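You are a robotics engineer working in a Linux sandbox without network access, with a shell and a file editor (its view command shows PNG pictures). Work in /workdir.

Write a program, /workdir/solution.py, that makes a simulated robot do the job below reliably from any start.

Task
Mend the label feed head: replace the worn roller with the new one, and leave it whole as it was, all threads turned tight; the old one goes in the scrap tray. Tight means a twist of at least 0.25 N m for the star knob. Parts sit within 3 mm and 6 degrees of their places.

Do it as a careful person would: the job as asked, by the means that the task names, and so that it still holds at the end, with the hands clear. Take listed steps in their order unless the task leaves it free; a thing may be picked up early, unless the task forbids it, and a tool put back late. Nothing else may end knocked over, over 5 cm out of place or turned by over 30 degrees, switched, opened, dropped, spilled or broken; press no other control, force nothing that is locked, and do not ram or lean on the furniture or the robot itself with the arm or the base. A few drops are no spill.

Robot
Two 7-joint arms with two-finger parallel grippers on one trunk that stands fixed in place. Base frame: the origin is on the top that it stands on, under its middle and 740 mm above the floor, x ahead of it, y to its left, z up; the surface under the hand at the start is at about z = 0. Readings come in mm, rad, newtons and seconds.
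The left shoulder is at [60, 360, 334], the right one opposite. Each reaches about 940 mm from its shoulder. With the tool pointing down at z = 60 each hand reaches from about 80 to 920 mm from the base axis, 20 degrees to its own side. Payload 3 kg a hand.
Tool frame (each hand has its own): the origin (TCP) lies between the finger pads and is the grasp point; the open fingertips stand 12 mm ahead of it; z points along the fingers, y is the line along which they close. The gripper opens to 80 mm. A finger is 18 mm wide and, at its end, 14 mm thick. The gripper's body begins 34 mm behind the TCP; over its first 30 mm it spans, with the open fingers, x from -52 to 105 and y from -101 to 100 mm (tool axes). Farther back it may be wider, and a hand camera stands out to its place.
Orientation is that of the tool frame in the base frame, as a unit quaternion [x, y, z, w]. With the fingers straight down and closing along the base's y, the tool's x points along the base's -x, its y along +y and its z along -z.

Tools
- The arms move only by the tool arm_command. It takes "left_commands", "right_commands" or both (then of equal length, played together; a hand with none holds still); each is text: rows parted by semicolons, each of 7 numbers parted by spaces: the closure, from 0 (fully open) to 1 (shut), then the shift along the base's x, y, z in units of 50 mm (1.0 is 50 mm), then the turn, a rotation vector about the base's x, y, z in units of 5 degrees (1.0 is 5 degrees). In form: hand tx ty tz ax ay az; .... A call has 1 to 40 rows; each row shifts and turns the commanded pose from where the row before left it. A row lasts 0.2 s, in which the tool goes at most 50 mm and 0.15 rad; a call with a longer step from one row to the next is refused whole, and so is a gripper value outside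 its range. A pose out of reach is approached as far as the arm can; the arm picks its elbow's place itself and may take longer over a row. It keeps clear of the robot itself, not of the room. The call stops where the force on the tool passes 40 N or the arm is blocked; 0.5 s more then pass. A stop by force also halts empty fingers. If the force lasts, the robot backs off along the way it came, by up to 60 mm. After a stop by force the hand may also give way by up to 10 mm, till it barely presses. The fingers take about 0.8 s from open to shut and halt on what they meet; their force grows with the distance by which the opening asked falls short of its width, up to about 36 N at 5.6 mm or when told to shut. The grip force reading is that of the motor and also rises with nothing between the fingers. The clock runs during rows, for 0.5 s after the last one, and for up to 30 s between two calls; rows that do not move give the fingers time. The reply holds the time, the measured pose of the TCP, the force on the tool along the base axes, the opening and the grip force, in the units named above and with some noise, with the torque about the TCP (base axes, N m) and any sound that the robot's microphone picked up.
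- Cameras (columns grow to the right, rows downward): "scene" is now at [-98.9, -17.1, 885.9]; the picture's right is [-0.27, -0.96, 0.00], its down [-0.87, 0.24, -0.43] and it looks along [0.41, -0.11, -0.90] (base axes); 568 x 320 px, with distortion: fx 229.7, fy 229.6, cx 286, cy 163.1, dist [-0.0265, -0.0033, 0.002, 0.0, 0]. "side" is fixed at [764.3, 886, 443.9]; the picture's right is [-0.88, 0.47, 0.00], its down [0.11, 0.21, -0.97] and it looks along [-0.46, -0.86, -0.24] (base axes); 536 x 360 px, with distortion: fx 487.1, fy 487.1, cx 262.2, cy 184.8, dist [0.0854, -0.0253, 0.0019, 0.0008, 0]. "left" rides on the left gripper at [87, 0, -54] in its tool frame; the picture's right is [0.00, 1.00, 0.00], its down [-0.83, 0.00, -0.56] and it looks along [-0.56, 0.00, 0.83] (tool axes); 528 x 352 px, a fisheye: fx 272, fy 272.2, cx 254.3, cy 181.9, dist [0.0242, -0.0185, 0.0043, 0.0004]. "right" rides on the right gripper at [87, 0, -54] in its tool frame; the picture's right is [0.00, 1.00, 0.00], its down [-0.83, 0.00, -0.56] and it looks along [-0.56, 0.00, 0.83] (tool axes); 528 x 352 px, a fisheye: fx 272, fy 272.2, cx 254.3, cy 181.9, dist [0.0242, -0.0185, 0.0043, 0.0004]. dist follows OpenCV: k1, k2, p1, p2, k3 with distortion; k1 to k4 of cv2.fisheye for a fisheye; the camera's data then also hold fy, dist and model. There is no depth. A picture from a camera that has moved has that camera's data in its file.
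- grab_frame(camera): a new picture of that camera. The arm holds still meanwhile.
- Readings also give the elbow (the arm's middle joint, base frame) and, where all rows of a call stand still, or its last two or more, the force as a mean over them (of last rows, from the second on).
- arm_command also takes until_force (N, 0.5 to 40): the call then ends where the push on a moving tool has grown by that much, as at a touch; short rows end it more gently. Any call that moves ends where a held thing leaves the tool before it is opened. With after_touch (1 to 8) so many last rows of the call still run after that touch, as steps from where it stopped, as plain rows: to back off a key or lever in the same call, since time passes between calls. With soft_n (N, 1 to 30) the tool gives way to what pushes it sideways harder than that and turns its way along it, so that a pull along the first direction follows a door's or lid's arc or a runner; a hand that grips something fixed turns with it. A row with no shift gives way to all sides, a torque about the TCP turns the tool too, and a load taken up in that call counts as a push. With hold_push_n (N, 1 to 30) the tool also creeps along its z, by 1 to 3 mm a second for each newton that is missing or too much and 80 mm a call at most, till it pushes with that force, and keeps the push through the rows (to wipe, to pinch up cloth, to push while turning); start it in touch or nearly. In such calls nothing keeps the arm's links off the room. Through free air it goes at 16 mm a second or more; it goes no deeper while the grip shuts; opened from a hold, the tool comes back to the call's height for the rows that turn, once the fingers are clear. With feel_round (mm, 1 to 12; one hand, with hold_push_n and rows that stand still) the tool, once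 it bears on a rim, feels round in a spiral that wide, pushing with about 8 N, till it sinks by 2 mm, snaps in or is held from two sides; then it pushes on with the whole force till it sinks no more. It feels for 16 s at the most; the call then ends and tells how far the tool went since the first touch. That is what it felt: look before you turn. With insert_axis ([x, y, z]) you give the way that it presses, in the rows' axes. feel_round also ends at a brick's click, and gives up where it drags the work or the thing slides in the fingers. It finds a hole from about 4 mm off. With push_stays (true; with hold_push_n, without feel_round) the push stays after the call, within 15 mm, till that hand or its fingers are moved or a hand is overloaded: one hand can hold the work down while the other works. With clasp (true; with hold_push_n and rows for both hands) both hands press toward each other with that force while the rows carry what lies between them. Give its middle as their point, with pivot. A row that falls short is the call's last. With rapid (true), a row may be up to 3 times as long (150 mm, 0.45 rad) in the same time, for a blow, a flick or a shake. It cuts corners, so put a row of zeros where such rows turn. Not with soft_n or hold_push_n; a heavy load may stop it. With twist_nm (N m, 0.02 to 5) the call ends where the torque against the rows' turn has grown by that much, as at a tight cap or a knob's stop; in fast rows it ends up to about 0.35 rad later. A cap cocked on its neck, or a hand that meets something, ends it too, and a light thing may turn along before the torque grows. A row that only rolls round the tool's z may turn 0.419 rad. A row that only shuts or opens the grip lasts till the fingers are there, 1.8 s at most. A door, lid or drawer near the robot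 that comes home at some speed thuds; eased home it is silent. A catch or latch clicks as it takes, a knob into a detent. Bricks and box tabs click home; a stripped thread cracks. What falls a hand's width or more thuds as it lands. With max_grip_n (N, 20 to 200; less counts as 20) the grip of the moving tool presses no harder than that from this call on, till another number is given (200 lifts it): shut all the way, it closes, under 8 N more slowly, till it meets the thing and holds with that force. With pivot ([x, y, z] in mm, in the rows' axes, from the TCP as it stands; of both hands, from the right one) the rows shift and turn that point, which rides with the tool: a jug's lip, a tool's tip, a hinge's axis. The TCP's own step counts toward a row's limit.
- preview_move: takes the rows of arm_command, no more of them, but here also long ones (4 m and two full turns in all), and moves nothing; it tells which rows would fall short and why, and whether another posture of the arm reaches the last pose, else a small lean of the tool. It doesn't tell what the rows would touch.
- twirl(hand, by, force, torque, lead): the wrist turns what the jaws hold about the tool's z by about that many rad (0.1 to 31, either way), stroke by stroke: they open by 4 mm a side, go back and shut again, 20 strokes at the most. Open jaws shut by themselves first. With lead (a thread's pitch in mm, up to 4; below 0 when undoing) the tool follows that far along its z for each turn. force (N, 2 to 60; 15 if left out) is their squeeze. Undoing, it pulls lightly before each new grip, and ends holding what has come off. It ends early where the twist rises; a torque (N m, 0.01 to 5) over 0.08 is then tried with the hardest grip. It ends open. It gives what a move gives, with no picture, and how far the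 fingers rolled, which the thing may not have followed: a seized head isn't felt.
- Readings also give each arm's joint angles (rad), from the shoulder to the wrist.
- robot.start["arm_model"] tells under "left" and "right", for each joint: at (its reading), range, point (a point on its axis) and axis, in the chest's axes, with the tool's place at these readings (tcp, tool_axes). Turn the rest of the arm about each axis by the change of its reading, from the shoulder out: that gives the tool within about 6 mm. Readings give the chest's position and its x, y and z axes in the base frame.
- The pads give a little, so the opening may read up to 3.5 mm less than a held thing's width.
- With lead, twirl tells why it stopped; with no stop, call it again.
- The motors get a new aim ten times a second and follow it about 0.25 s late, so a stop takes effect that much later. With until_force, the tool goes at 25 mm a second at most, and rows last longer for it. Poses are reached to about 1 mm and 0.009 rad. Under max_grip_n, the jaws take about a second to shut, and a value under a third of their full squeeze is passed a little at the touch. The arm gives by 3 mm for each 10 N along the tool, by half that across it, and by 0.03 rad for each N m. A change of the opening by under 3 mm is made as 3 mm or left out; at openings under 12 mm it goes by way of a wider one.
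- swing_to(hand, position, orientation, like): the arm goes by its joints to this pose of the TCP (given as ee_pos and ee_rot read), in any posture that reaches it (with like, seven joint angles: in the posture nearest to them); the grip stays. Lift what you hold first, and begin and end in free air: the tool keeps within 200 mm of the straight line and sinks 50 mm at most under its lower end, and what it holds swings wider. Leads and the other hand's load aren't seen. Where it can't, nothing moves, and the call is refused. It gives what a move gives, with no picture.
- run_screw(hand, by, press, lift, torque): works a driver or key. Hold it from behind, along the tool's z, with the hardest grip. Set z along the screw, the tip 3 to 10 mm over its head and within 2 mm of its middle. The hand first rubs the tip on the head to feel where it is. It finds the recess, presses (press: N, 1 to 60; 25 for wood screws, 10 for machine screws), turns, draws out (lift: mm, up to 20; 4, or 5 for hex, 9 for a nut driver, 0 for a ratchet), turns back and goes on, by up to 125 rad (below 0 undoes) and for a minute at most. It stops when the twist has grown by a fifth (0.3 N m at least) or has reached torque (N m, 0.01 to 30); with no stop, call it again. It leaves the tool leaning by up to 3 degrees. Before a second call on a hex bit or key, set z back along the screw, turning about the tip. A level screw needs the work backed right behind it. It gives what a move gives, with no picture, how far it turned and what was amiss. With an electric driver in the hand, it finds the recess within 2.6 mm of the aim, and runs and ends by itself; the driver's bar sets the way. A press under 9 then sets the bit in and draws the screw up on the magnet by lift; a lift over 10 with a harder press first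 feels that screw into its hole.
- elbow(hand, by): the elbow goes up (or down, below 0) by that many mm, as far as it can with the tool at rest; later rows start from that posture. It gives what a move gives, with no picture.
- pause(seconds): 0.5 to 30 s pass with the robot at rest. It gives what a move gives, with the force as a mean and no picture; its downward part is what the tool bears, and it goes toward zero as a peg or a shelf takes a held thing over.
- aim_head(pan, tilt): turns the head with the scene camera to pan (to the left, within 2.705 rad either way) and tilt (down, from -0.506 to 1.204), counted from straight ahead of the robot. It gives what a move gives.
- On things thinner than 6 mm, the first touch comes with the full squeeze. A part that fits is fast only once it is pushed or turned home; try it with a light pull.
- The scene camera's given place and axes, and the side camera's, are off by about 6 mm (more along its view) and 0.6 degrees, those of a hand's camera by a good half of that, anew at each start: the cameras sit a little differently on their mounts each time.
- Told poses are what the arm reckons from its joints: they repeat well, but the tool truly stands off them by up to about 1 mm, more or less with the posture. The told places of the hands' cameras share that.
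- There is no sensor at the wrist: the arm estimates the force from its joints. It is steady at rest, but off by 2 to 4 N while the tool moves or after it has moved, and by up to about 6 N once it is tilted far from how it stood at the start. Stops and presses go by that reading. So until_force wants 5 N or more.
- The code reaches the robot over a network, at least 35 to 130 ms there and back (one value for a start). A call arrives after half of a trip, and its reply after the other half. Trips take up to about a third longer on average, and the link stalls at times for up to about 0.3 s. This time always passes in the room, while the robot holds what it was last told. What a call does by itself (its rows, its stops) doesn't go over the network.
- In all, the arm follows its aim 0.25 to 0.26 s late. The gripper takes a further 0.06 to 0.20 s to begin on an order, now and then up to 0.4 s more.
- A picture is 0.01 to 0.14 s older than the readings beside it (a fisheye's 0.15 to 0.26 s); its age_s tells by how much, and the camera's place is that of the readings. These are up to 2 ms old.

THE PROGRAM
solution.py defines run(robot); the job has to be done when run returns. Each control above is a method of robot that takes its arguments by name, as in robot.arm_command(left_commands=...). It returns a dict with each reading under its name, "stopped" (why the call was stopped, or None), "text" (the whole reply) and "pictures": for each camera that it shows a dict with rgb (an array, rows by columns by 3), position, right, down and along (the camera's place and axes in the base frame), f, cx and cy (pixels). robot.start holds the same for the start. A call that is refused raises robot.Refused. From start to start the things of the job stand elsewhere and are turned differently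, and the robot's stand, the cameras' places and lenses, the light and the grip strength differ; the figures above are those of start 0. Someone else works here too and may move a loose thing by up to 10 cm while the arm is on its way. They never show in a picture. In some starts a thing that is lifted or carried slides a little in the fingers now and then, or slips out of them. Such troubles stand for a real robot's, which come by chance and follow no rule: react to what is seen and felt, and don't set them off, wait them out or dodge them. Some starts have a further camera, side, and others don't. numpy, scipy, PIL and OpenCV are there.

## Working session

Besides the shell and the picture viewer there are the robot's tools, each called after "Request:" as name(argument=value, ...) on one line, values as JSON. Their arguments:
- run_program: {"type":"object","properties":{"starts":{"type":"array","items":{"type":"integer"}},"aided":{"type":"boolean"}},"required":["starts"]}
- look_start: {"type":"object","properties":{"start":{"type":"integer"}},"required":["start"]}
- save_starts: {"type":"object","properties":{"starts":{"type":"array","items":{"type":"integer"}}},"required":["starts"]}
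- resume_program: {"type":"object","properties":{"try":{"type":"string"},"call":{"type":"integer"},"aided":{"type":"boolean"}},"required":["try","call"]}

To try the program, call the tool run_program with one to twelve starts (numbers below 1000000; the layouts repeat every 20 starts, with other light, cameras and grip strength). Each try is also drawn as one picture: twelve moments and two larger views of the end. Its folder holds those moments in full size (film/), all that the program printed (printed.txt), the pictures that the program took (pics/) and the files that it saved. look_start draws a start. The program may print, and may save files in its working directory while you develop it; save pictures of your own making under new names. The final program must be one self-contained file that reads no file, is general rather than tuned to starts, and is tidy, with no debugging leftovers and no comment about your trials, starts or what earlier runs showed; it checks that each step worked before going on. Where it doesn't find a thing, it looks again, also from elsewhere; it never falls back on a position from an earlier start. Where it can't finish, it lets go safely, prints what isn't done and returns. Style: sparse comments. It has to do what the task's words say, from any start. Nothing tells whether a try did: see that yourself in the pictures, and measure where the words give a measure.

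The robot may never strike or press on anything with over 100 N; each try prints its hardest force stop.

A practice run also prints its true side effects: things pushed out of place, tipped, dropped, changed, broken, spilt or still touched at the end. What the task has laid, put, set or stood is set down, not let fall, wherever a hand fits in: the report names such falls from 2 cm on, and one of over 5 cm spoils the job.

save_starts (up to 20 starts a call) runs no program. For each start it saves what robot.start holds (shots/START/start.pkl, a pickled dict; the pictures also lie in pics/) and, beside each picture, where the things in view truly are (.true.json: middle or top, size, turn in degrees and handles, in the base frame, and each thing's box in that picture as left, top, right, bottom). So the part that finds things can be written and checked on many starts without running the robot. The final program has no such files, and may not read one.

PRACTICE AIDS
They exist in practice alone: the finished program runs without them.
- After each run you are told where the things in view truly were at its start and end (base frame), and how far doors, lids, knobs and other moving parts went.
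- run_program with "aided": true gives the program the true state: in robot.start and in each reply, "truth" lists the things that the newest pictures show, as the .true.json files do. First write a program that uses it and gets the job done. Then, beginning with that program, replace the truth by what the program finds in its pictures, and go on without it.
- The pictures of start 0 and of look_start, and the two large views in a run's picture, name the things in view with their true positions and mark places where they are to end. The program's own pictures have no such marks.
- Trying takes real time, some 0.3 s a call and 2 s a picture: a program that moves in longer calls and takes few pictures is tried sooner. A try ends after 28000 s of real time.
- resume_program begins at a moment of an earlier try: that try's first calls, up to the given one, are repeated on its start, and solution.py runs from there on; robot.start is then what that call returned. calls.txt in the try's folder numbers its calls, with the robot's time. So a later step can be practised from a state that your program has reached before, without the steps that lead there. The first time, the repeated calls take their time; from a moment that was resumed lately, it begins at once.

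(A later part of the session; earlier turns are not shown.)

```bash
cd /workdir && cat src/e_arm.py src/f_room.py
```

```text
class Mishap(Exception):
    """A step went wrong and may be tried again."""


class Blocked(Mishap):
    """An arm could not get where it was to go."""


class Unfinished(Exception):
    """The job can't go on."""


def tool_pose(at, yaw, tilt=(0, 0)):
    return frame(at, rot=turn((*tilt, 0)) @ turn((0, 0, yaw))) @ DOWN


class Link:
    """The robot with its latest readings."""

    def __init__(self, robot):
        self.robot, self.reading = robot, robot.start

    def call(self, control, **arguments):
        self.reading = getattr(self.robot, control)(**arguments)
        return self.reading

    def picture(self, camera):
        return self.robot.grab_frame(camera=camera)['pictures'][camera]


class Arm:
    NEAR, MIDDLE, FAR, TWIST, HIGH = 270, 522, 790, 150, 420

    def __init__(self, link, hand):
        self.link, self.hand = link, hand
        self.side = 1 if hand == 'left' else -1
        self.shoulder = np.array(link.robot.start['arm_model'][hand]['point'][0][:2], float)
        self.mount, self.calibrated = MOUNT, False
        self.opening, self.parked = 80.0, False
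        self.held, self.hold = None, None
        self.balks = []

    def read(self, name):
        return np.array(self.link.reading[f'{self.hand}_{name}'], float)

    @property
    def pose(self):
        return frame(self.read('ee_pos'), rot=Rotation.from_quat(self.read('ee_rot')).as_matrix())

    @property
    def base(self):
        return frame((*self.shoulder, 0), -self.side * np.degrees(self.read('joint angles')[0]))

    def radius(self, T):
        return np.linalg.norm(T[:2, 3] - self.shoulder)

    def bearing(self, T):
        return heading(T[:2, 3] - self.shoulder)

    def strain(self, T):
        """How far a place is from the middle of the arm's range; more where the arm has balked before."""
        return abs(self.radius(T) - self.MIDDLE) + 100 * sum(apart(T, place) < 90 for place in self.balks)

    def easy_yaw(self, T):
        """The yaw at which the wrist is in the middle of its range."""
        return self.bearing(T) - 45 * self.side

    def polar(self, bearing, radius, z, twist=0):
        at = frame((*self.shoulder, z), bearing) @ frame((radius, 0, 0))
        return tool_pose(at[:3, 3], self.easy_yaw(at) + twist)

    def angles(self, T):
        R = (T @ DOWN)[:3, :3]
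        x, y, z, w = Rotation.from_matrix(R).as_quat()
        yaw = self.easy_yaw(T) + wrap(np.degrees(2 * np.arctan2(z, w)) - self.easy_yaw(T))
        return np.array([yaw, *Rotation.from_matrix(R @ turn((0, 0, -yaw))).as_rotvec(degrees=True)[:2]])

    def twist(self, T):
        return self.angles(T)[0] - self.easy_yaw(T)

    def slack(self, T):
        """How far inside its range the wrist is at a tool pose; low down, it comes nearer to the shoulder."""
        wrist = T @ WRIST
        near = np.interp(wrist[2, 3] + WRIST[2, 3], (15, 55, 130), (195, 235, self.NEAR))
        return min(self.radius(wrist) - near, self.FAR - self.radius(wrist))

    def likely(self, T):
        return self.slack(T) > 0 and abs(self.twist(T)) <= self.TWIST

    def effort(self, T):
        """A cost for a twisted wrist, the edge of the range, and fingers that point back at the shoulder."""
        return 0.04 * abs(self.twist(T)) + 0.1 * max(40 - self.slack(T), 0) + 0.04 * (self.radius(T @ WRIST) - self.radius(T))

    def path(self, poses, step, degrees):
        """Poses in small steps from the present one through the given ones."""
        path = [self.pose]
        for goal in poses:
            a, b = (np.append(T[:3, 3], self.angles(T)) for T in (path[-1], goal))
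            n = 1 + int(max(np.linalg.norm((b - a)[:3]) / step, (abs(b[3] - a[3]) + np.linalg.norm((b - a)[4:])) / degrees))
            path += [tool_pose(p[:3], p[3], p[4:]) for p in np.linspace(a, b, n + 1)[1:]]
        return path

    def row(self, shift=(0, 0, 0), degrees=(0, 0, 0)):
        numbers = (1 - self.opening / 80, *np.divide(shift, 50), *np.divide(degrees, 5))
        return ' '.join(f'{number:.5f}' for number in numbers)

    def rows(self, poses, step=42, degrees=8):
        path = self.path(poses, step, degrees)
        return [self.row(b[:3, 3] - a[:3, 3], Rotation.from_matrix(b[:3, :3] @ a[:3, :3].T).as_rotvec(degrees=True))
                for a, b in zip(path, path[1:])]

    def preview(self, *poses):
        rows = self.rows(poses, 150, 40)[:40]
        return self.link.robot.preview_move(**{f'{self.hand}_commands': ';'.join(rows)})['text']

    def send(self, rows, **limits):
        """Plays rows; tells whether one of the limits ended them."""
        for first in range(0, len(rows), 40):
            reply = self.link.call('arm_command', **{f'{self.hand}_commands': ';'.join(rows[first:first + 40])}, **limits)
            if reply['stopped'] and self.held:
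                self.link.call('pause', seconds=0.5)
            self.check_hold()
            if reply['stopped'] and limits:
                return True
            if reply['stopped'] or 'out of reach' in reply['text']:
                raise Blocked(f"the {self.hand} arm was held up: {reply['stopped'] or 'out of reach'}")
        return False

    def empty(self, part):
        return self.read('gripper_width') < (4 if part.long else max(0.4 * part.width, 9))

    def release_opening(self):
        return max(self.held.width, self.read('gripper_width')) + 22

    def check_hold(self):
        part = self.held
        if part:
            part.pose = self.pose @ self.hold
            if self.empty(part):
                self.held = None
                if apart(part.pose, part.seat) < 4 and part.pose[2, 3] < part.pin_top + 3:
                    part.pose, part.seated = part.seat, True
                else:
                    part.lose()
                raise Mishap(f'the {part.name} slipped out of the fingers')

    def go(self, *poses, step=None, **limits):
        return self.send(self.rows(poses, step or (20 if self.held else 42)) + [self.row()] * 2, **limits)

    def swing(self, bearing, radius):
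        """Swings round high above the bench, with the elbow upright."""
        start = self.bearing(self.pose)
        for on_way in np.linspace(start, bearing, 2 + int(abs(bearing - start) / 50))[1:]:
            goal = self.polar(on_way, radius, self.HIGH)
            posture = [-self.side * np.radians(on_way), 0, 0, 2, 0, 1.4, -np.pi / 4]
            self.link.call('swing_to', hand=self.hand, position=goal[:3, 3].tolist(), like=posture,
                           orientation=Rotation.from_matrix(goal[:3, :3]).as_quat().tolist())

    def align(self, goal, within=0.35):
        for _ in range(3):
            error = inverse(goal) @ self.pose
            turned = np.degrees(Rotation.from_matrix(error[:3, :3]).magnitude())
            if np.linalg.norm(error[:2, 3]) < within and abs(error[2, 3]) < 1 and turned < within:
                return
            self.go(goal, step=20)

    def lift(self, by, force):
        """Moves straight up, or down below 0; tells whether it met that force."""
        n = 1 + int(by / 4 if by > 0 else -by / 2)
        return self.send([self.row((0, 0, by / n))] * n + [self.row()], until_force=force)

    def spin(self, degrees, rise=0.0, **limits):
        n = 1 + int(abs(degrees) / 22)
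        return self.send([self.row((0, 0, rise / n), (0, 0, degrees / n))] * n + [self.row()], **limits)

    def open(self, opening, rise=0.0):
        """Moves the fingers; if their tips catch on something, it goes on a little higher."""
        self.held, self.opening = None, min(opening, 80.0)
        for rise in (rise, 1.0, 1.0):
            with suppress(Blocked):
                return self.send([self.row(rise * UP)] + [self.row()] * (1 if opening else 2))

    def shut(self, part):
        self.open(0.0)
        if self.empty(part):
            self.open(part.width + 20)
            self.go(raised(self.pose, 30))
            part.lose()
            raise Mishap(f'the fingers missed the {part.name}')
        if not part.period and part.pose[:3, 2] @ self.pose[:3, 2] > 0:
            part.pose = part.pose @ part.flip
        self.held, self.hold = part, inverse(self.pose) @ part.pose

    def view(self):
        picture = self.link.picture(self.hand)
        tool = frame(self.read('ee_pos'), rot=(camera_pose(picture) @ inverse(MOUNT))[:3, :3])
        view = View(picture, tool @ self.mount)
        view.tool = tool
        view.hidden = view.cover(fingers(self.read('gripper_width') + (5 if self.held else 0)), tool)
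        if not self.held:
            view.hidden = cv2.dilate(view.hidden, np.ones((3, 3) if self.calibrated else (15, 15), np.uint8))
        return view

    def measure_hold(self):
        """Finds how the held part lies between the fingers."""
        if not self.calibrated:
            return
        view, part = self.view(), self.held
        before = inverse(self.mount) @ DOWN
        after = DOWN @ self.hold
        spread = (4, 1, 4, 0.7, 6, 1.5 if part.period else 0.01)

        def attempt(x, z, pitch):
            start = nudge((x, 0, z, 0, pitch, 0)) @ after
            v, share = fit(lambda v: [(view, shape, before @ nudge(v) @ start) for shape in part.shapes if shape.colour], spread)
            return share, DOWN @ nudge(v) @ start

        share, hold = attempt(0, 0, 0)
        if share < 0.66:
            others = [attempt(x, z, pitch) for x in (-6, 0, 6) for z in (-7, -3, 2) for pitch in (-14, 0, 14)]
            share, hold = best([(share + 0.05, hold), *others])
        if share > 0.45:
            self.hold = hold
            part.pose = self.pose @ hold

    def boxes(self, opening=None):
        boxes = hand_boxes(opening or max(self.opening, self.read('gripper_width')))
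        if self.held:
            points = apply(self.hold, self.held.points)
            boxes.append((points.min(0), points.max(0)))
        return np.array(boxes, float)

    def awkward(self):
        """Whether the held part lies too far off its usual place in the fingers."""
        off = DOWN @ self.hold @ frame(self.held.grip * UP)
        return lean(off) > 5 or np.linalg.norm(off[:3, 3]) > 7 or abs(self.read('gripper_width') - self.held.width) > 4.5
TRUNK = [Prism(ring(58, n=24), 0, 90), Prism(rectangle(-150, 74, -27, 27, 12), 90, 115),
         Prism(rectangle(-120, 25, -25, 25, 12), 115, 500)]
ARM_BASE = [Prism(ring(85, n=32), 0, 40), Prism(ring(68, n=32), 40, 140), Prism(ring(56, n=24), 140, 280),
            Prism(ring(50, n=32) * (1, 2.1), 290, 380)]


def gap(points, tool, boxes):
    """The least distance from points to boxes that ride with the tool; below 0 where a point is inside."""
    Q = apply(inverse(tool), points)
    Q = Q[(np.abs(Q[:, :2]) < 210).all(1)]
    outside = np.abs(Q[:, None] - boxes.mean(1)) - (boxes[:, 1] - boxes[:, 0]) / 2
    return (np.linalg.norm(np.maximum(outside, 0), axis=2) + np.minimum(outside.max(2), 0)).min(initial=60)


def lowest(tool, boxes):
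    """The height of the lowest corner of boxes that ride with the tool."""
    return tool[2, 3] + (boxes * tool[2, :3]).min(1).sum(1).min()


class Workplace:
    """What stands where, and how the arms get about among it."""

    def __init__(self, robot):
        self.link = Link(robot)
        self.arms = [Arm(self.link, hand) for hand in ('left', 'right')]
        self.knobs = [knob('first star knob'), knob('second star knob')]
        self.bridge, self.collar, self.tray = bridge(), collar(), tray()
        self.worn, self.new = roller('worn roller', 'brown', 'light'), roller('new roller', 'red', 'grey')
        self.parts = [*self.knobs, self.bridge, self.collar, self.tray, self.worn, self.new]
        self.head, self.bench, self.scene_error = None, None, np.zeros(3)
        self.bumps = []

    def other(self, arm):
        return self.arms[arm is self.arms[0]]

    def obstacles(self, arm, but=None):
        shapes = TRUNK + [shape.placed(self.other(arm).base) for shape in ARM_BASE]
        if self.head is not None:
            shapes += [shape.placed(self.head) for shape in HEAD_BASE + HEAD_BODY]
        points = [shape.levels().reshape(-1, 3) for shape in shapes]
        points += [apply(p.pose, p.points) for p in self.parts if p.pose is not None and p not in (but, arm.held)]
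        leaflet = self.bench.leaning if self.bench else np.zeros((0, 3))
        if but:
            leaflet = leaflet[np.linalg.norm(leaflet - apply(but.pose, but.middle), axis=1) > 60]
        return np.vstack([leaflet, *points, *self.bumps])

    def routes(self, arm, goal):
        """Ways to the goal, the low and straight ones first."""
        start = arm.pose
        line = goal[:3, 3] - start[:3, 3]
        angles = (arm.angles(start) + arm.angles(goal)) / 2
        low = max(start[2, 3], goal[2, 3])
        for z in [low] + [z for z in (130, 155, 180, 205, 260, 340, 400) if z > low + 8]:
            for aside in (0, 60, -60, 140, -140):
                at = start[:3, 3] + line / 2 + aside * unit(np.cross(UP, line))
                middle = at_level(tool_pose(at, angles[0], angles[1:]), z)
                yield [at_level(start, z), middle, at_level(goal, z), goal]
                if z > goal[2, 3] + 20:
                    yield [at_level(start, z), middle, goal]
                if z > start[2, 3] + 20:
                    yield [raised(start, 10), middle, at_level(goal, z), goal]

    def route(self, arm, goal, *onward):
        """A clear way that the arm can go to the goal, and on from there."""
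        points, boxes = self.obstacles(arm), arm.boxes()
        ends = [(T[:3, 3], gap(points, T, boxes) - 2) for T in (arm.pose, goal)]
        slack = min(0, arm.slack(arm.pose) - 5, arm.slack(goal) - 5)

        def clear(T, room):
            room = min(room, *(least + 0.01 * room * np.linalg.norm(T[:3, 3] - end) for end, least in ends))
            return arm.slack(T) > slack and gap(points, T, boxes) >= room

        ways = (way for room in (15, 4) for way in self.routes(arm, goal) if all(clear(T, room) for T in arm.path(way, 20, 15)))
        for way in islice(ways, 8):
            verdict = arm.preview(*way, *onward)
            if 'fall short' not in verdict:
                return way
            if 'no clear posture' in verdict:
                break
        return None

    def travel(self, arm, choices):
        """Goes to the first pose of the first choice whose poses can all be reached, and returns that choice."""
        choice = []
        for choice in choices:
            if arm.parked:
                self.park(self.other(arm))
                arm.parked = False
                arm.swing(np.clip(arm.bearing(choice[0]), -55, 55), 430)
            way = self.route(arm, *choice)
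            if way:
                arm.go(*way)
                return choice
        arm.balks += choice[:1]
        raise Blocked(f'the {arm.hand} arm finds no clear way')

    def ranked(self, arm, tools, opening, but=None, count=5, room=-5):
        """The most comfortable of some tool poses; a pin right between the fingers is not in their way."""
        points, boxes = self.obstacles(arm, but), np.array(hand_boxes(opening), float)
        rated = [(gap(points[np.hypot(*(points[:, :2] - T[:2, 3]).T) > 8], T, boxes), T)
                 for T in tools if arm.likely(T) and lowest(T, boxes) > -0.5]
        rated.sort(key=lambda item: arm.effort(item[1]) - min(item[0], 25))
        return [T for clearance, T in rated if clearance > room][:count]

    def bump(self, points):
        """Notes that something was felt at these points."""
        self.bumps += [point + at_height(ring(8, n=8), 0) for point in points]

    def back_off(self, arm):
        """A short move out of a tight place: up, or else toward the middle of the bench."""
        x, y, z = arm.pose[:3, 3]
        for shift in (min(80, Arm.HIGH - z) * UP, 50 * unit(np.array([400 - x, -y, 0]))):
            if 'fall short' not in arm.preview(frame(shift) @ arm.pose):
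                arm.go(frame(shift) @ arm.pose, until_force=10)
                return

    def park(self, arm):
        """Points the arm out to its side, where it leaves the most room for the other one."""
        if not arm.parked:
            bearings = (np.clip(arm.side * arm.bearing(arm.pose), -20, 60), 20, 45)
            try:
                self.travel(arm, [[arm.polar(arm.side * bearing, 430, Arm.HIGH)] for bearing in bearings])
            except Blocked:
                self.back_off(arm)
                raise
            arm.swing(90 * arm.side, 490)
            arm.parked = True

    def overview(self, pan=0.0):
        for arm in self.arms:
            self.park(arm)
        self.link.call('aim_head', pan=pan, tilt=1.1)
        picture = self.link.picture('scene')
        return View(picture, frame(self.scene_error) @ camera_pose(picture))

    def free_spots(self, part, arms):
        """Poses on the bare bench for a part, within reach of the arms; roomy ones near the head come first."""
        cells = self.bench.cells[::4, ::4].reshape(-1, 3)
        radii = {arm: np.linalg.norm(cells[:, :2] - arm.shoulder, axis=1) for arm in self.arms}
        stretch = np.max([np.abs(radii[arm] - 515) for arm in arms], axis=0)
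        cramped = sum(np.maximum(beyond, 0) for beyond in (
            stretch - 180, 230 - np.linalg.norm(cells, axis=1), *(310 - radius for radius in radii.values())))
        usable = (cells[:, 0] > 110) & (stretch < 225)
        cells, cramped = cells[usable], cramped[usable]
        others = np.vstack([apply(p.pose, p.points) for p in self.parts if p.pose is not None and p is not part])
        others = cKDTree(np.vstack([others, self.bench.leaning])[:, :2])
        axis = np.outer(np.linspace(-85, 85, 7) if part.long else [0], (1, 0, 0))
        spots = []
        for yaw in heading(self.head[:3, 0]) + np.array((0, -30, 30, -60, 60) if part.long else (0,)):
            line = cells[:, None] + apply(frame(yaw=yaw), axis)
            room = np.minimum(self.bench.room_at(line), others.query(line[..., :2])[0] - 10).min(1)
            cost = np.linalg.norm(cells - self.head[:3, 3], axis=1) + 4 * cramped + np.interp(room, (25, 45, 75), (1000, 120, 0))
            spots += [(cost[i], frame(cells[i], yaw)) for i in np.flatnonzero(room > 25)]
        return [pose for _, pose in sorted(spots, key=lambda item: item[0])]
```

```bash
cd /workdir && cat src/g_handling.py
```

```text
def turns(part):
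    """The turns about its axis that leave a part the same; the bridge goes on one way round only."""
    return [frame(yaw=yaw) for yaw in range(0, 360, {0: 10, 60: 60, 180: 360}[part.period])]


def grip_frames(part):
    """Frames at a part's core, with y along a line for the fingers to close on and z toward its top."""
    frames = [part.pose @ part.facing @ T for T in turns(part) if not part.long or lean(part.pose) < 45]
    if part.lies(part.pose):
        ends = [part.pose] + ([] if part.period else [part.pose @ part.flip])
        frames = [T @ frame(yaw=heading(T[2]) + yaw) for T in ends for yaw in (0, 180)]
    return [T @ frame(part.core * UP) for T in frames]


def off_centre(T, x, roll):
    return T @ nudge((x, 0, 0, roll, 0, 0))


def makeshift_frames(part):
    """Frames for grips that only serve to get a part out of a tight place."""
    if part.long:
        return [off_centre(part.pose @ frame(part.core * UP, yaw), x, roll) for yaw in (0, 180) for x in (-88, -65, -45, 45, 65, 88)
                for roll in (0, 90, -90, 180) if roll < 180 or x < -50]
    return [frame(apply(part.pose, part.core * UP), yaw) for yaw in range(0, 360, 15)]


def hover(part, tool, top=None):
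    """The tool above a grip, with the fingertips clear of the part."""
    return at_level(tool, (top or part.heights(part.pose).max()) + 28)


class Handler(Workplace):
    """Finds loose parts, picks them up and sets them down."""

    def look_down(self, arm, place, heights, twist):
        """A view from above a place or, if the arm can't get there, from nearer the middle of the bench."""
        looks = []
        for shift in (0, 70, 140):
            at = frame(place + shift * unit((400, 0, place[2]) - place))
            radius = np.clip(arm.radius(at), Arm.NEAR + 20, Arm.FAR - 45)
            looks += [arm.polar(arm.bearing(at), radius, place[2] + height, twist) for height in heights]
        points = self.obstacles(arm)
        self.travel(arm, [[look] for look in looks if gap(points, look, arm.boxes()) > 10])
        return arm.view()

    def calibrate_on(self, arm, part):
        views = [self.look_down(arm, apply(part.pose, part.middle), (85, 140), twist) for twist in (-80, 80)]
        share, pose, correction = calibrate(views, part.shapes, part.pose)
        if share > 0.55:
            part.pose, arm.mount, arm.calibrated = pose, arm.mount @ correction, True

    def without_others(self, view, part):
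        for other in self.parts:
            if other is not part and other.pose is not None and not (other is self.tray and part.colour != 'yellow'):
                view.hide(other.shapes, other.pose, part.colour if other.seated and other.colour != part.colour else None)
        if part is self.worn:
            view.hide(HEAD_BODY, self.head)
            view.hide(TRUNK[:2], frame())
        return view

    def plausible(self, part, pose):
        others = [p.pose for p in self.parts if p is not part and p.pose is not None and p.colour == part.colour]
        return (all(apart(pose, other) > 20 for other in others)
                and apart(pose, self.head) < (600 if part.heights(pose).min() < 45 else 170)
                and any(215 < arm.radius(pose) < 820 for arm in self.arms) and not self.bench.behind_leaflet(pose[:3, 3]))

    def in_tray(self, point, margin):
        return self.tray.pose is not None and all(np.abs(apply(inverse(self.tray.pose), point)[:2]) + margin < (75, 60))

    def grounded(self, part, pose, within):
        """The pose on the bench, the tray's floor or the head's plate, if that is what the part lies on."""
        middle = apply(pose, part.middle)
        on_plate = all(np.abs(apply(inverse(self.head), middle)[:2]) < (125, 65))
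        floor = PLATE_TOP if on_plate else TRAY_FLOOR if self.in_tray(middle, 0) else 0
        above = part.heights(pose).min() - floor
        return raised(pose, -above) if above < within else pose

    def sight(self, arm, part):
        """Checks a part's pose with the hand camera, and follows it if it was moved; loses it if it isn't seen."""
        view = arm.view()
        if arm.held:
            view.hide(arm.held.shapes, view.tool @ arm.hold)
        for guess in [part.pose] + (patches(view, part)[:4] if lean(part.pose) < 1 else []):
            flips = (0, 180) if part is self.bridge else (0,)
            share, pose = best(settle_flat(view, part, guess @ frame(yaw=flip), arm.calibrated) for flip in flips)
            if share > (0.6 if part.width and lean(pose) < 1 else 0.45) and self.plausible(part, pose):
                part.pose = pose
                return True
        part.lose()
        return False

    def nearest_arm(self, place):
        strains = {arm: max(arm.strain(frame(place)), 230) + arm.parked - 40 * arm.calibrated for arm in self.arms}
        return min(self.arms, key=strains.get)

    def lookouts(self, place):
        """Views for a search: round the place, with the scene camera, then over the whole bench."""
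        for twist in (-90, 90):
            yield self.look_down(self.nearest_arm(place), place * (1, 1, 0), (260, 200), twist)
        for pan in (0.0, 0.4, -0.4):
            yield self.overview(pan)
        for place in np.array([(380, y, 0) for y in (-350, 0, 350)], float):
            for twist in (-90, 90):
                yield self.look_down(self.nearest_arm(place), place, (330,), twist)

    def search(self, part):
        """Finds a part that has fallen or was moved, whichever way up it lies."""
        tried = []
        for view in self.lookouts(part.last_place):
            poses = [pose for pose in patches(self.without_others(view, part), part, (0.25, 3)) if self.plausible(part, pose)]
            poses = [pose for pose in poses if all(apart(pose, other) > 30 for other in tried)]
            if poses:
                tried.append(min(poses, key=lambda pose: apart(pose, frame(part.last_place))))
                if self.examine(part, apply(tried[-1], part.middle)):
                    return
        raise Mishap(f'the {part.name} is not in sight')

    def examine(self, part, place):
        """Looks at a place from three sides, and again if the part shows some way off; tells whether it is there."""
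        for _ in range(2):
            arm, aim = self.nearest_arm(place), place
            try:
                views = [self.look_down(arm, aim, (130, 180, 230), twist) for twist in (110, 0, -110)]
            except Blocked:
                return False
            place, views = triangulate([self.without_others(view, part) for view in views], part, aim)
            if place is None:
                return False
            if np.linalg.norm(place - aim) < 45:
                break
        pose = locate(views, part, place, arm.calibrated)
        if pose is None or not self.plausible(part, pose):
            return False
        part.seated = part.seat is not None and apart(pose, part.seat) < 3 and lean(pose) < 1
        part.pose = part.seat if part.seated else self.grounded(part, pose, 4.5 if arm.calibrated else 9)
        return True

    def grips(self, arm, part, frames, slants):
        """Tool poses for taking a part, the least slanting first."""
        boxes, floor = np.array(hand_boxes(arm.opening), float), part.heights(part.pose).min()
        for slant in slants:
            tools = []
            for T, way in product(frames, {slant, -slant}):
                tool = T @ nudge((0, 0, 0, 0, way, 0)) @ frame((part.grip - part.core) * UP) @ DOWN
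                short = max(floor + 0.9 - lowest(tool, boxes), 0)
                if short < 9 and lean(tool @ DOWN) < 55:
                    tools.append(raised(tool, short))
            yield from self.ranked(arm, tools, arm.opening, part, count=3, room=-5 if part.seated else 1.5)

    def approach(self, arm, part):
        """Brings the open hand above a part and returns the grip: the usual one if there is room, else any."""
        widest = part.width if part.long else 2 * np.linalg.norm(part.points - part.middle, axis=1).max()
        for opening, frames, slants in ((part.width + 26, grip_frames(part), [0]),
                                        (part.width + 14, grip_frames(part), range(0, 136, 15)),
                                        (widest + 10, makeshift_frames(part), range(0, 46, 15))):
            arm.open(opening)
            try:
                return self.travel(arm, ([hover(part, T), T] for T in self.grips(arm, part, frames, slants)))[1]
            except Blocked:
                continue
        arm.balks.append(part.pose)
        raise Blocked(f'the {arm.hand} hand can not get at the {part.name}')

    def grasp(self, arm, part, tool):
        if arm.go(tool, step=4, until_force=10) and arm.pose[2, 3] > tool[2, 3] + 2.5:
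            self.bump(apply(arm.pose, [(0, side * (arm.opening / 2 + 12), 10) for side in (1, -1)]))
            arm.go(raised(arm.pose, 30))
            part.lose()
            raise Mishap(f'the fingers met something on their way to the {part.name}')
        arm.align(tool, 0.6)
        arm.shut(part)

    def pick(self, arm, part):
        for _ in range(5):
            if not arm.calibrated:
                self.calibrate_on(arm, part)
            tool = self.approach(arm, part)
            before = part.pose
            if not self.sight(arm, part):
                raise Mishap(f'the {part.name} is not where it was')
            axis, period = (2, 360) if part.lies(before) else (0, part.period)
            turned = wrap(heading(part.pose[:3, axis]) - heading(before[:3, axis]), period) if period else 0
            tool = frame(part.pose[:3, 3], turned) @ frame(-before[:3, 3]) @ tool
            if apart(part.pose, before) < 12 and abs(turned) < 8 and self.ranked(arm, [tool], arm.opening, part, room=0):
                arm.go(raised(hover(part, tool), -8))
                self.grasp(arm, part, tool)
                arm.go(raised(arm.pose, 25), step=12)
                return
        raise Mishap(f'the {part.name} could not be picked up')

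    def stance(self, arm):
        """The held part on the bench, as upright as the hand allows without touching the bench itself."""
        part, boxes = arm.held, np.array(hand_boxes(arm.release_opening()), float)
        options = []
        for slant in range(-60, 61):
            T = nudge((0, 0, 0, 0, slant, 0)) @ DOWN @ arm.hold
            T = frame(yaw=-heading(T[:3, 0])) @ T
            if part.long and 45 < lean(T) < 135:
                T = frame(rot=turn((22 * np.sign(T[1, 2]), 0, 0))) @ T  # From its edge, it then sinks down face up.
            T = frame((*-apply(T, part.middle)[:2], -part.heights(T).min())) @ T
            short = max(2 + min(abs(slant) / 10, 2) - lowest(T @ inverse(arm.hold), boxes), 0)
            if short < 9:
                options.append((-lean(T) - apply(T, part.middle)[2] - 0.2 * abs(slant) - 0.3 * short, raised(T, short)))
        if not options:
            raise Mishap(f'the {part.name} can not be set down as it is held')
        return best(options)[1]

    def set_down(self, arm, part, goal):
        """Lowers the held part to the goal, which it is above, and lets go."""
        arm.measure_hold()
        arm.go(raised(goal @ inverse(arm.hold), 6), step=15)
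        arm.lift(-6.5, 6)
        if part.pose[2, 3] > goal[2, 3] + 4.5:
            self.bump([part.pose[:3, 3]])
            arm.go(raised(arm.pose, 25))
            raise Mishap(f'something lies in the way of the {part.name}')
        arm.open(arm.release_opening(), rise=1.5)
        part.pose = goal
        arm.go(hover(part, arm.pose), step=20)

    def let_go(self, arm):
        """Lowers the held part onto whatever is below it, and opens the hand."""
        part = arm.held
        arm.lift(-part.heights(part.pose).min(), 6)
        arm.open(arm.release_opening(), rise=1.5)
        part.lose()
        arm.go(raised(arm.pose, 40), until_force=10)

    def hand_over(self, giver, taker):
        """Passes the bridge, held near one end, to the other hand, which takes it a quarter turn nearer its top."""
        part = giver.held
        middle = frame(part.middle, 0 if inverse(giver.hold)[0, 3] > 0 else 180)
        held = inverse(giver.hold @ middle)
        roll = 90 * round(heading((-held[2, 2], held[1, 2])) / 90)
        quarter = -90 * np.sign(roll)
        between = giver.hold @ off_centre(middle, 0, roll + quarter / 2)
        self.travel(giver, [[nudge((x, 0, 270, 0, -10, 0)) @ frame(yaw=90 * giver.side) @ inverse(between)] for x in (420, 460, 380)])
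        giver.measure_hold()
        taker.open(part.width + 16)
        if taker.parked:
            taker.parked = False
            taker.swing(0, 430)
        grip = part.pose @ off_centre(middle, max(held[0, 3] - 145, -85), roll + quarter) @ frame(8 * UP) @ DOWN
        self.travel(taker, [[grip @ frame(-50 * UP), grip]])
        taker.go(grip, step=4, until_force=10)
        taker.shut(part)
        giver.open(60)
        giver.go(giver.pose @ frame(-50 * UP))
        self.park(giver)

    def aside_poses(self, arm, taker, stance):
        """Tool poses for leaving the held part where the taker has room for the usual grip; the easy ones come first."""
        part, tools = arm.held, []
        usual = part.facing @ frame(part.grip * UP) @ DOWN
        for spot in self.free_spots(part, (arm, taker))[:400]:
            if len(tools) < 12 and all(apart(spot, tool @ arm.hold) > 30 for tool in tools):
                poses = [spot @ T for T in turns(part)]
                if self.ranked(taker, [pose @ usual for pose in poses], part.width + 26, part, room=12):
                    tools += self.ranked(arm, [pose @ stance @ inverse(arm.hold) for pose in poses], part.width + 26, count=1, room=15)
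        return sorted(tools, key=lambda T: arm.effort(T) > 6 or self.bench.room_at(apply(T, [[-130 * UP]])).item() < 25)

    def lay_aside(self, arm, taker):
        part = arm.held
        arm.measure_hold()
        stance = self.stance(arm)
        _, tool = self.travel(arm, [[raised(T, 30), T] for T in self.aside_poses(arm, taker, stance)])
        self.set_down(arm, part, tool @ arm.hold)
        if lean(stance) > 6:
            part.lose()
        else:
            part.pose = frame((*part.pose[:2, 3], 0), heading(part.pose[:3, 0]))
            self.sight(arm, part)
        if part.pose is None:
            self.search(part)
```

```bash
cd /workdir && cat src/h_job.py; cat build.py; cat debug_tail.py
```

```text
STROKE = 240
ATTEMPTS = 9


class Repair(Handler):
    arm = None

    def survey(self):
        for pan in (0.0, 0.5, -0.5):
            scene = self.overview(pan)
            rough = find_head(scene)
            if rough is not None:
                break
        else:
            raise Mishap('the feed head is not in sight')
        self.head, self.bench = rough, Bench(scene, rough)
        self.arm = min(self.arms, key=lambda arm: arm.strain(rough))
        self.measure_head()
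        correction = self.head[:3, 3] - rough[:3, 3]
        self.scene_error = self.scene_error + correction
        scene.pose = frame(correction) @ scene.pose
        self.bench = Bench(scene, self.head)
        for part in (self.new, self.tray):
            part.pose = next((pose for pose in patches(scene, part) if self.plausible(part, pose)), None)
            part.last_place = self.head[:3, 3]
        if self.tray.pose is not None:
            self.tray.pose = best(settle_flat(scene, self.tray, self.tray.pose @ frame(yaw=yaw), True) for yaw in (0, 60, 120))[1]
        for part in (self.new, self.tray):
            if part.pose is None:
                self.search(part)

    def look_at_head(self, x, yaw):
        self.travel(self.arm, [[tool_pose(apply(self.head, (x, 0, z)), yaw)] for z in (195, 175, 230)])
        return self.arm.view()

    def look_across_head(self):
        easy = self.arm.easy_yaw(self.head)
        return self.look_at_head(0, easy + wrap(heading(self.head[:3, 1]) - easy, 180))

    def measure_head(self):
        arm = self.arm
        views = [self.look_across_head()]
        head = find_head(views[0])
        if head is None:
            raise Mishap('the hand camera does not show the feed head')
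        self.head = head
        views += [self.look_at_head(x, arm.easy_yaw(head) + twist * arm.side) for x, twist in ((-55, -125), (55, -5), (0, 115))]
        stars = [settle_flat(views[0], self.knobs[0], head @ frame((x, 0, KNOB_SEAT)), False)[1] for x in (-POST, POST)]
        stars = [self.knobs[0].shapes[0].placed(frame((x, 0, KNOB_SEAT), heading((inverse(head) @ star)[:3, 0])))
                 for x, star in zip((-POST, POST), stars)]
        fits = []
        for flip in (frame(), frame(yaw=180)):
            shapes = [shape.placed(flip @ frame(BRIDGE_SEAT * UP)) for shape in self.bridge.shapes]
            share, pose, correction = calibrate(views, HEAD_SCREWS + stars + shapes, head)
            fits.append((share, pose @ flip, correction))
        share, head, correction = best(fits)
        if share < 0.5:
            raise Mishap('the feed head could not be measured')
        self.head, arm.mount, arm.calibrated = head, arm.mount @ correction, True
        self.bridge.facing = frame(yaw=0 if abs(arm.twist(head @ DOWN)) < 90 else 180)
        for part, x, z, top in ((self.knobs[0], -POST, KNOB_SEAT, STUD_TOP), (self.knobs[1], POST, KNOB_SEAT, STUD_TOP),
                                (self.bridge, 0, BRIDGE_SEAT, STUD_TOP), (self.collar, SHAFT, ROLLER_TOP, SHAFT_TOP),
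                                (self.worn, SHAFT, ROLLER_SEAT, SHAFT_TOP), (self.new, SHAFT, ROLLER_SEAT, SHAFT_TOP)):
            part.seat, part.pin_top = self.head @ frame((x, 0, z)), top
            if part is not self.new:
                part.pose, part.seated = part.seat, True

    def grip_knob(self, knob, twist):
        """Takes a knob that sits on its stud, with the wrist at about that twist."""
        arm = self.arm
        arm.open(knob.width + 18)
        tool = tool_pose(knob.pose[:3, 3] + knob.grip * UP, arm.easy_yaw(knob.seat) + twist)
        self.travel(arm, [[hover(knob, tool), tool]])
        share, pose = settle_flat(arm.view(), knob, knob.pose, False)
        if share < 0.55 or apart(pose, knob.seat) > 4:
            knob.lose()
            raise Mishap(f'the {knob.name} is not on its stud')
        knob.pose = frame((*knob.seat[:2, 3], max(pose[2, 3], KNOB_SEAT)), heading(pose[:3, 0]))
        tool = self.knob_grip(knob, twist)
        arm.go(raised(hover(knob, tool), -10))
        self.grasp(arm, knob, tool)

    def knob_grip(self, knob, twist):
        yaw = self.arm.easy_yaw(knob.seat) + twist
        return tool_pose(knob.pose[:3, 3] + knob.grip * UP, yaw + wrap(heading(knob.pose[:3, 0]) - yaw, 60))

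    def regrip(self, knob, twist):
        arm = self.arm
        knob.pose = frame((*knob.seat[:2, 3], knob.pose[2, 3]), heading(knob.pose[:3, 0]))
        tool = self.knob_grip(knob, twist)
        arm.open(knob.width + 18)
        arm.spin(arm.twist(tool) - arm.twist(arm.pose))
        arm.align(tool, 0.7)
        arm.shut(knob)

    def unscrew(self, knob):
        arm = self.arm
        self.grip_knob(knob, -STROKE / 2)
        for _ in range(20):
            height = knob.pose[2, 3] + PITCH * STROKE / 360
            arm.spin(STROKE, PITCH * STROKE / 360)
            if height > KNOB_SEAT + 7:
                before = arm.pose
                arm.go(raised(before, 3), step=1.5)
                if arm.pose[2, 3] > before[2, 3] + 2:
                    return
                arm.send([arm.row((0, 0, -3))])
            knob.pose = at_level(knob.pose, min(height, KNOB_SEAT + 8.5))
            self.regrip(knob, -STROKE / 2)
        raise Unfinished(f'the {knob.name} does not come off')

    def pull_off(self, part):
        arm = self.arm
        if part in self.knobs:
            self.unscrew(part)
        else:
            arm.open(part.width + 14)
            tools = self.grips(arm, part, grip_frames(part), [0])
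            _, tool = self.travel(arm, [[hover(part, T, part.pin_top), T] for T in tools])
            arm.align(hover(part, tool, part.pin_top), 0.6)
            self.grasp(arm, part, tool)
        part.seated = False
        if arm.lift(part.pin_top + 14 - part.pose[2, 3], 18):
            raise Mishap(f'the {part.name} sticks')

    def take(self, arm, part):
        """Gets a part into this hand, by way of the other one if need be."""
        other = self.other(arm)
        if arm.held is part:
            return
        if part.pose is None:
            self.search(part)
        beyond = other is self.arm if part.seated else arm.strain(part.pose) > max(other.strain(part.pose), 230)
        if other.held is part or beyond:
            self.take(other, part)
            if part.long and lean(DOWN @ other.hold) > 60:
                return self.hand_over(other, arm)
            self.lay_aside(other, arm)
        if part.seated:
            self.pull_off(part)
        else:
            self.pick(arm, part)
        if arm is self.arm and part.long and lean(DOWN @ arm.hold) > 120:
            self.hand_over(arm, other)
            self.take(arm, part)

    def take_well(self, arm, part):
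        for _ in range(6):
            self.take(arm, part)
            arm.measure_hold()
            if not arm.awkward():
                return
            self.lay_aside(arm, arm)
        raise Mishap(f'the {part.name} does not lie well in the fingers')

    def take_off(self, part):
        self.take(self.arm, part)
        self.lay_aside(self.arm, self.arm)

    def tray_spots(self, arm):
        spots = [self.tray.pose @ frame((x, y, TRAY_FLOOR)) for x in (0, -20, 20, -40, 40) for y in (0, -24, 24)]
        spots = [spot for spot in spots if Arm.NEAR + 3 < arm.radius(spot) < Arm.FAR]
        return sorted(spots, key=lambda spot: apart(spot, self.tray.pose) + 1.5 * max(arm.strain(spot), 220))

    def scrap(self):
        if self.tray.pose is None:
            self.empty_hands()
            self.search(self.tray)
        strains = {arm: min(map(arm.strain, self.tray_spots(arm)), default=np.inf) for arm in self.arms}
        arm = self.arm if strains[self.arm] < 225 else min(self.arms, key=strains.get)
        self.take_well(arm, self.worn)
        tools = [spot @ T @ inverse(arm.hold) for spot in self.tray_spots(arm)[:3] for T in turns(self.worn)]
        _, tool = self.travel(arm, [[raised(T, 75), T] for T in self.ranked(arm, tools, 60, self.tray)])
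        goal = tool @ arm.hold
        if not self.sight(arm, self.tray) or not self.in_tray(goal[:3, 3], 30):
            raise Mishap('the scrap tray is not where it was')
        self.set_down(arm, self.worn, goal)
        if not self.sight(arm, self.worn):
            self.search(self.worn)
        if not self.in_tray(apply(self.worn.pose, self.worn.middle), 10):
            raise Mishap('the worn roller is not in the tray')

    def put_on(self, part):
        """Slides the held part onto its pin, down to its seat or, a knob, to the start of the thread."""
        arm = self.arm
        self.take_well(arm, part)
        tools = [part.seat @ T @ inverse(arm.hold) for T in turns(part)]
        over = part.pin_top - part.seat[2, 3]
        _, tool = self.travel(arm, [[raised(T, over + 14), T] for T in self.ranked(arm, tools, part.width + 14)])
        goal = tool @ arm.hold
        home = STUD_TOP - 2.5 if part in self.knobs else part.seat[2, 3] + 1.8
        for offset in np.vstack([np.zeros((2, 2)), ring(1.2, n=6), ring(2.3, n=8)]):
            arm.measure_hold()
            tool = frame((*offset, 0)) @ goal @ inverse(arm.hold)
            arm.go(raised(tool, over + 4), step=10)
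            arm.align(raised(tool, over + 4))
            arm.lift(part.seat[2, 3] - 2.5 - part.pose[2, 3], 8)
            if home < part.pose[2, 3] < min(part.pin_top, SHAFT_TOP) - 4:
                arm.lift(part.seat[2, 3] - 2.5 - part.pose[2, 3], 14)
            if part.pose[2, 3] < home:
                return
            if arm.lift(part.pin_top + 5 - part.pose[2, 3], 18):
                if part in self.knobs:
                    return  # The thread has caught it.
                raise Mishap(f'the {part.name} sticks')
        raise Mishap(f'the {part.name} does not go on')

    def put_back(self, part):
        self.put_on(part)
        self.arm.open(part.width + 14)
        part.pose, part.seated = part.seat, True
        self.arm.go(hover(part, self.arm.pose, part.pin_top), step=15)

    def screw_on(self, knob):
        arm = self.arm
        if knob.seated:
            self.grip_knob(knob, STROKE / 2)
        else:
            self.put_on(knob)
            knob.seated = True
            self.regrip(knob, STROKE / 2)
        for _ in range(20):
            height = knob.pose[2, 3] - PITCH * STROKE / 360
            stopped = arm.spin(-STROKE, -PITCH * STROKE / 360, twist_nm=0.35)
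            knob.pose = at_level(knob.pose, height)
            if stopped or height < KNOB_SEAT - 1:
                arm.measure_hold()
            if stopped and knob.pose[2, 3] < KNOB_SEAT + 1.2:
                break
            self.regrip(knob, STROKE / 2)
        else:
            raise Mishap(f'the {knob.name} does not run down')
        self.regrip(knob, 0)
        arm.held = None
        text = self.link.call('twirl', hand=arm.hand, by=3, force=30, lead=PITCH, torque=0.6)['text']
        arm.open(knob.width + 18)
        knob.pose = at_level(knob.pose, KNOB_SEAT)
        arm.go(hover(knob, arm.pose), step=15)
        if 'rose to the torque' not in text:
            raise Mishap(f'the {knob.name} is not tight yet')

    def inspect(self):
        view = self.look_across_head()
        for part in (*self.knobs, self.bridge):
            share, pose = settle_flat(view, part, part.seat, part is self.bridge)
            if share < 0.45 or np.linalg.norm(pose[:3, 3] - part.seat[:3, 3]) > 3:
                raise Unfinished(f'the {part.name} does not look seated')
            view.hide(part.shapes, pose)

    def steps(self):
        return [('find the feed head', self.survey),
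                *((f'take off the {p.name}', lambda p=p: self.take_off(p)) for p in (*self.knobs, self.bridge, self.collar)),
                ('put the worn roller in the scrap tray', self.scrap),
                *((f'put on the {p.name}', lambda p=p: self.put_back(p)) for p in (self.new, self.collar, self.bridge)),
                *((f'tighten the {p.name}', lambda p=p: self.screw_on(p)) for p in self.knobs),
                ('check the head', self.inspect)]

    def empty_hands(self):
        for arm in self.arms:
            if arm.held and arm.held.seated:
                arm.open(arm.held.width + 18)
            elif arm.held:
                try:
                    self.lay_aside(arm, arm)
                except Blocked:
                    if arm.held:
                        self.let_go(arm)

    def withdraw(self):
        self.empty_hands()
        for arm in self.arms:
            self.park(arm)

    def persist(self, step):
        """Runs a step till it works; after repeated trouble, it begins afresh with the arms withdrawn."""
        afresh = False
        for attempt in range(1, ATTEMPTS + 1):
            try:
                if afresh:
                    self.withdraw()
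                return step()
            except (Mishap, self.link.robot.Refused) as mishap:
                print(f'Trying again: {mishap}.')
                afresh = attempt % 3 == 0 or isinstance(mishap, Blocked) and not any(arm.held for arm in self.arms)
        raise Unfinished('it went wrong too often')


def run(robot):
    repair = Repair(robot)
    steps = repair.steps()
    try:
        while steps:
            repair.persist(steps[0][1])
            steps.pop(0)
        print('The feed head is mended.')
    except Unfinished as reason:
        print(f"Stopped, as {reason}. Not done: {'; '.join(name for name, _ in steps)}.")
    try:
        repair.persist(repair.withdraw)
    except Unfinished:
        print('The arms could not be withdrawn.')
import sys,glob
src='\n\n'.join(open(f).read().rstrip('\n')+'\n' for f in sorted(glob.glob('/workdir/src/[a-z]_*.py')))
if 'final' not in sys.argv: src+=open('/workdir/debug_tail.py').read()
for f in sys.argv[1:]:
    if f.endswith('.py'): src+='\n'+open(f).read()
compile(src,'solution.py','exec'); open('/workdir/solution.py','w').write(src); print(len(src.split('\n')),'lines')


# ---- debug hooks (dev build only)
import pickle as _pk, time as _tm, traceback as _tb
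np.set_printoptions(precision=1, suppress=True, linewidth=200)
_LOG = open('log.txt', 'w'); _N = [0]; _CALLS = [0]; _STATE = {}
def _log(*a):
    print(*a, file=_LOG, flush=True)
def _fmt(T):
    return 'None' if T is None else f'{T[:3,3]} y{heading(T[:3,0]):.1f} l{lean(T):.1f}'
def _t():
    return _STATE['job'].link.reading.get('time_s')
_call = Link.call
def call(self, control, **kw):
    r = _call(self, control, **kw)
    ex = [l for l in r['text'].split('\n') if 'stops so far' not in l and not l.startswith(('left_', 'right_', 'chest', 'head pan', 'time_s')) and 'joints allow' not in l and 'stops so far' not in l and l.strip()]
    h = kw.get('hand') or ('right' if 'right_commands' in kw else 'left')
    n = len(kw.get(h + '_commands', '').split(';'))
    _log(f"      t={r['time_s']} {control[:5]} {h[0]} n={n} {({k: v for k, v in kw.items() if 'commands' not in k and k not in ('hand', 'like', 'position', 'orientation')}) or ''} p={r[h+'_ee_pos']} w={r[h+'_gripper_width']} F={r[h+'_wrist_force']} Mz={r[h+'_moment'][2]}", [e.replace('the force on the tool ','').replace('(left hand)','').replace('(right hand)','').split(';')[0][:90] for e in ex] or '')
    return r
Link.call = call
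_pic = Link.picture
def picture(self, camera):
    r = self.robot.grab_frame(camera=camera); p = r['pictures'][camera]; _N[0] += 1
    arm = {a.hand: a for a in _STATE['job'].arms}.get(camera)
    _STATE['truth'] = r.get('truth') or []
    _pk.dump(dict(pic=p, hand=camera, truth=r.get('truth'), read={k: v for k, v in self.reading.items() if k != 'pictures'},
                  mount=arm and arm.mount, held=arm and arm.held and arm.held.name, hold=arm and arm.hold,
                  poses={q.name: q.pose for q in _STATE['job'].parts}, head=_STATE['job'].head), open(f'v{_N[0]:03d}.pkl', 'wb'))
    return p
Link.picture = picture
def _true(part):
    key = {'first': 'star knob', 'second': 'star knob'}.get(part.name.split()[0], part.name)
    ts = [t for t in _STATE.get('truth', []) if key in t['name'] and 'centre' in t]
    if part.pose is None or not ts: return ''
    c = apply(part.pose, part.middle); t = min(ts, key=lambda t: np.linalg.norm(c - t['centre']))
    return f"| true {t['centre']} y{t['yaw']} l{t['tilt']} err {c - t['centre']}"
def _wrap(cls, name, after=None):
    f = getattr(cls, name)
    def g(self, *a, **k):
        tag = ' '.join(str(getattr(x, 'name', getattr(x, 'hand', ''))) for x in a)
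        if not after: _log(f'  > {name} {tag} t={_t()}')
        r = f(self, *a, **k)
        if after: _log(f'    {name} {tag} v{_N[0]:03d}', after(self, r, *a))
        return r
    setattr(cls, name, g)
for _n in ('survey', 'take_off', 'scrap', 'put_back', 'screw_on', 'inspect', 'pick', 'set_down', 'lay_aside', 'pull_off', 'put_on', 'search', 'withdraw', 'hand_over'):
    _wrap(Repair, _n)
_wrap(Arm, 'measure_hold', lambda s, r: f"{r} hold {_fmt(DOWN @ s.hold @ frame(s.held.grip * UP))} at {_fmt(s.held.pose)} {_true(s.held)}")
_wrap(Repair, 'sight', lambda s, r, arm, part: f'{r} {_fmt(part.pose)} {_true(part)}')
_locate = locate
def locate(views, part, place, c):
    r = _locate(views, part, place, c); old = part.pose; part.pose = r if r is not None else frame(place); t = _true(part); part.pose = old
    _log(f'    locate {part.name} v{_N[0]:03d} near {place} -> {_fmt(r)} {t}'); return r
_wrap(Repair, 'stance', lambda s, r, *a: _fmt(r))
_calibrate = calibrate
def calibrate(*a):
    r = _calibrate(*a); _log(f'    calibrate q={r[0]:.2f} {_fmt(r[1])} mount {r[2][:3,3]}'); return r
_wrap(Repair, 'travel', lambda s, r, arm, *a: f'-> {r[0][:3,3]} yaw {arm.angles(r[0])} twist {arm.twist(r[0]):.0f}')
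_preview = Arm.preview
def preview(self, *poses):
    t = _preview(self, *poses)
    if 'fall short' in t: _log('    preview fails', ' '.join(str(p[:3, 3].round()) for p in poses), self.angles(poses[-1]).round(), t[t.find('(row'):].replace('no clear posture reaches the last pose from here', 'NCP').replace('another posture of the arm reaches the last pose', 'OTHER')[:130])
    return t
Arm.preview = preview
_fit = fit
def fit(*a, **k):
    v, q = _fit(*a, **k); _STATE.setdefault('q', []).append(round(float(q), 2)); return v, q
_l0 = _log
def _log(*a):
    q = _STATE.pop('q', None)
    _l0(*a, *(['q', q if len(q) < 8 else (q[0], max(q), len(q))] if q else []))
_init = Repair.__init__
def init(self, robot):
    _STATE['job'] = self; _init(self, robot)
Repair.__init__ = init
_run, _print = run, print
def run(robot):
    global print
    def print(*a, **k):
        if 'file' in k or not str(a[0]).startswith('Trying'): _print(*[str(x)[:1500 if 'file' in k or 'Error' in str(x) else 110] for x in a], **k)
        if 'file' not in k: _print('!!', *a, file=_LOG, flush=True)
    t0 = _tm.time()
    try: _run(robot)
    except Exception: print(_tb.format_exc()[-1500:])
    print('robot time', _t(), 'real', round(_tm.time() - t0), 'pictures', _N[0])
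```

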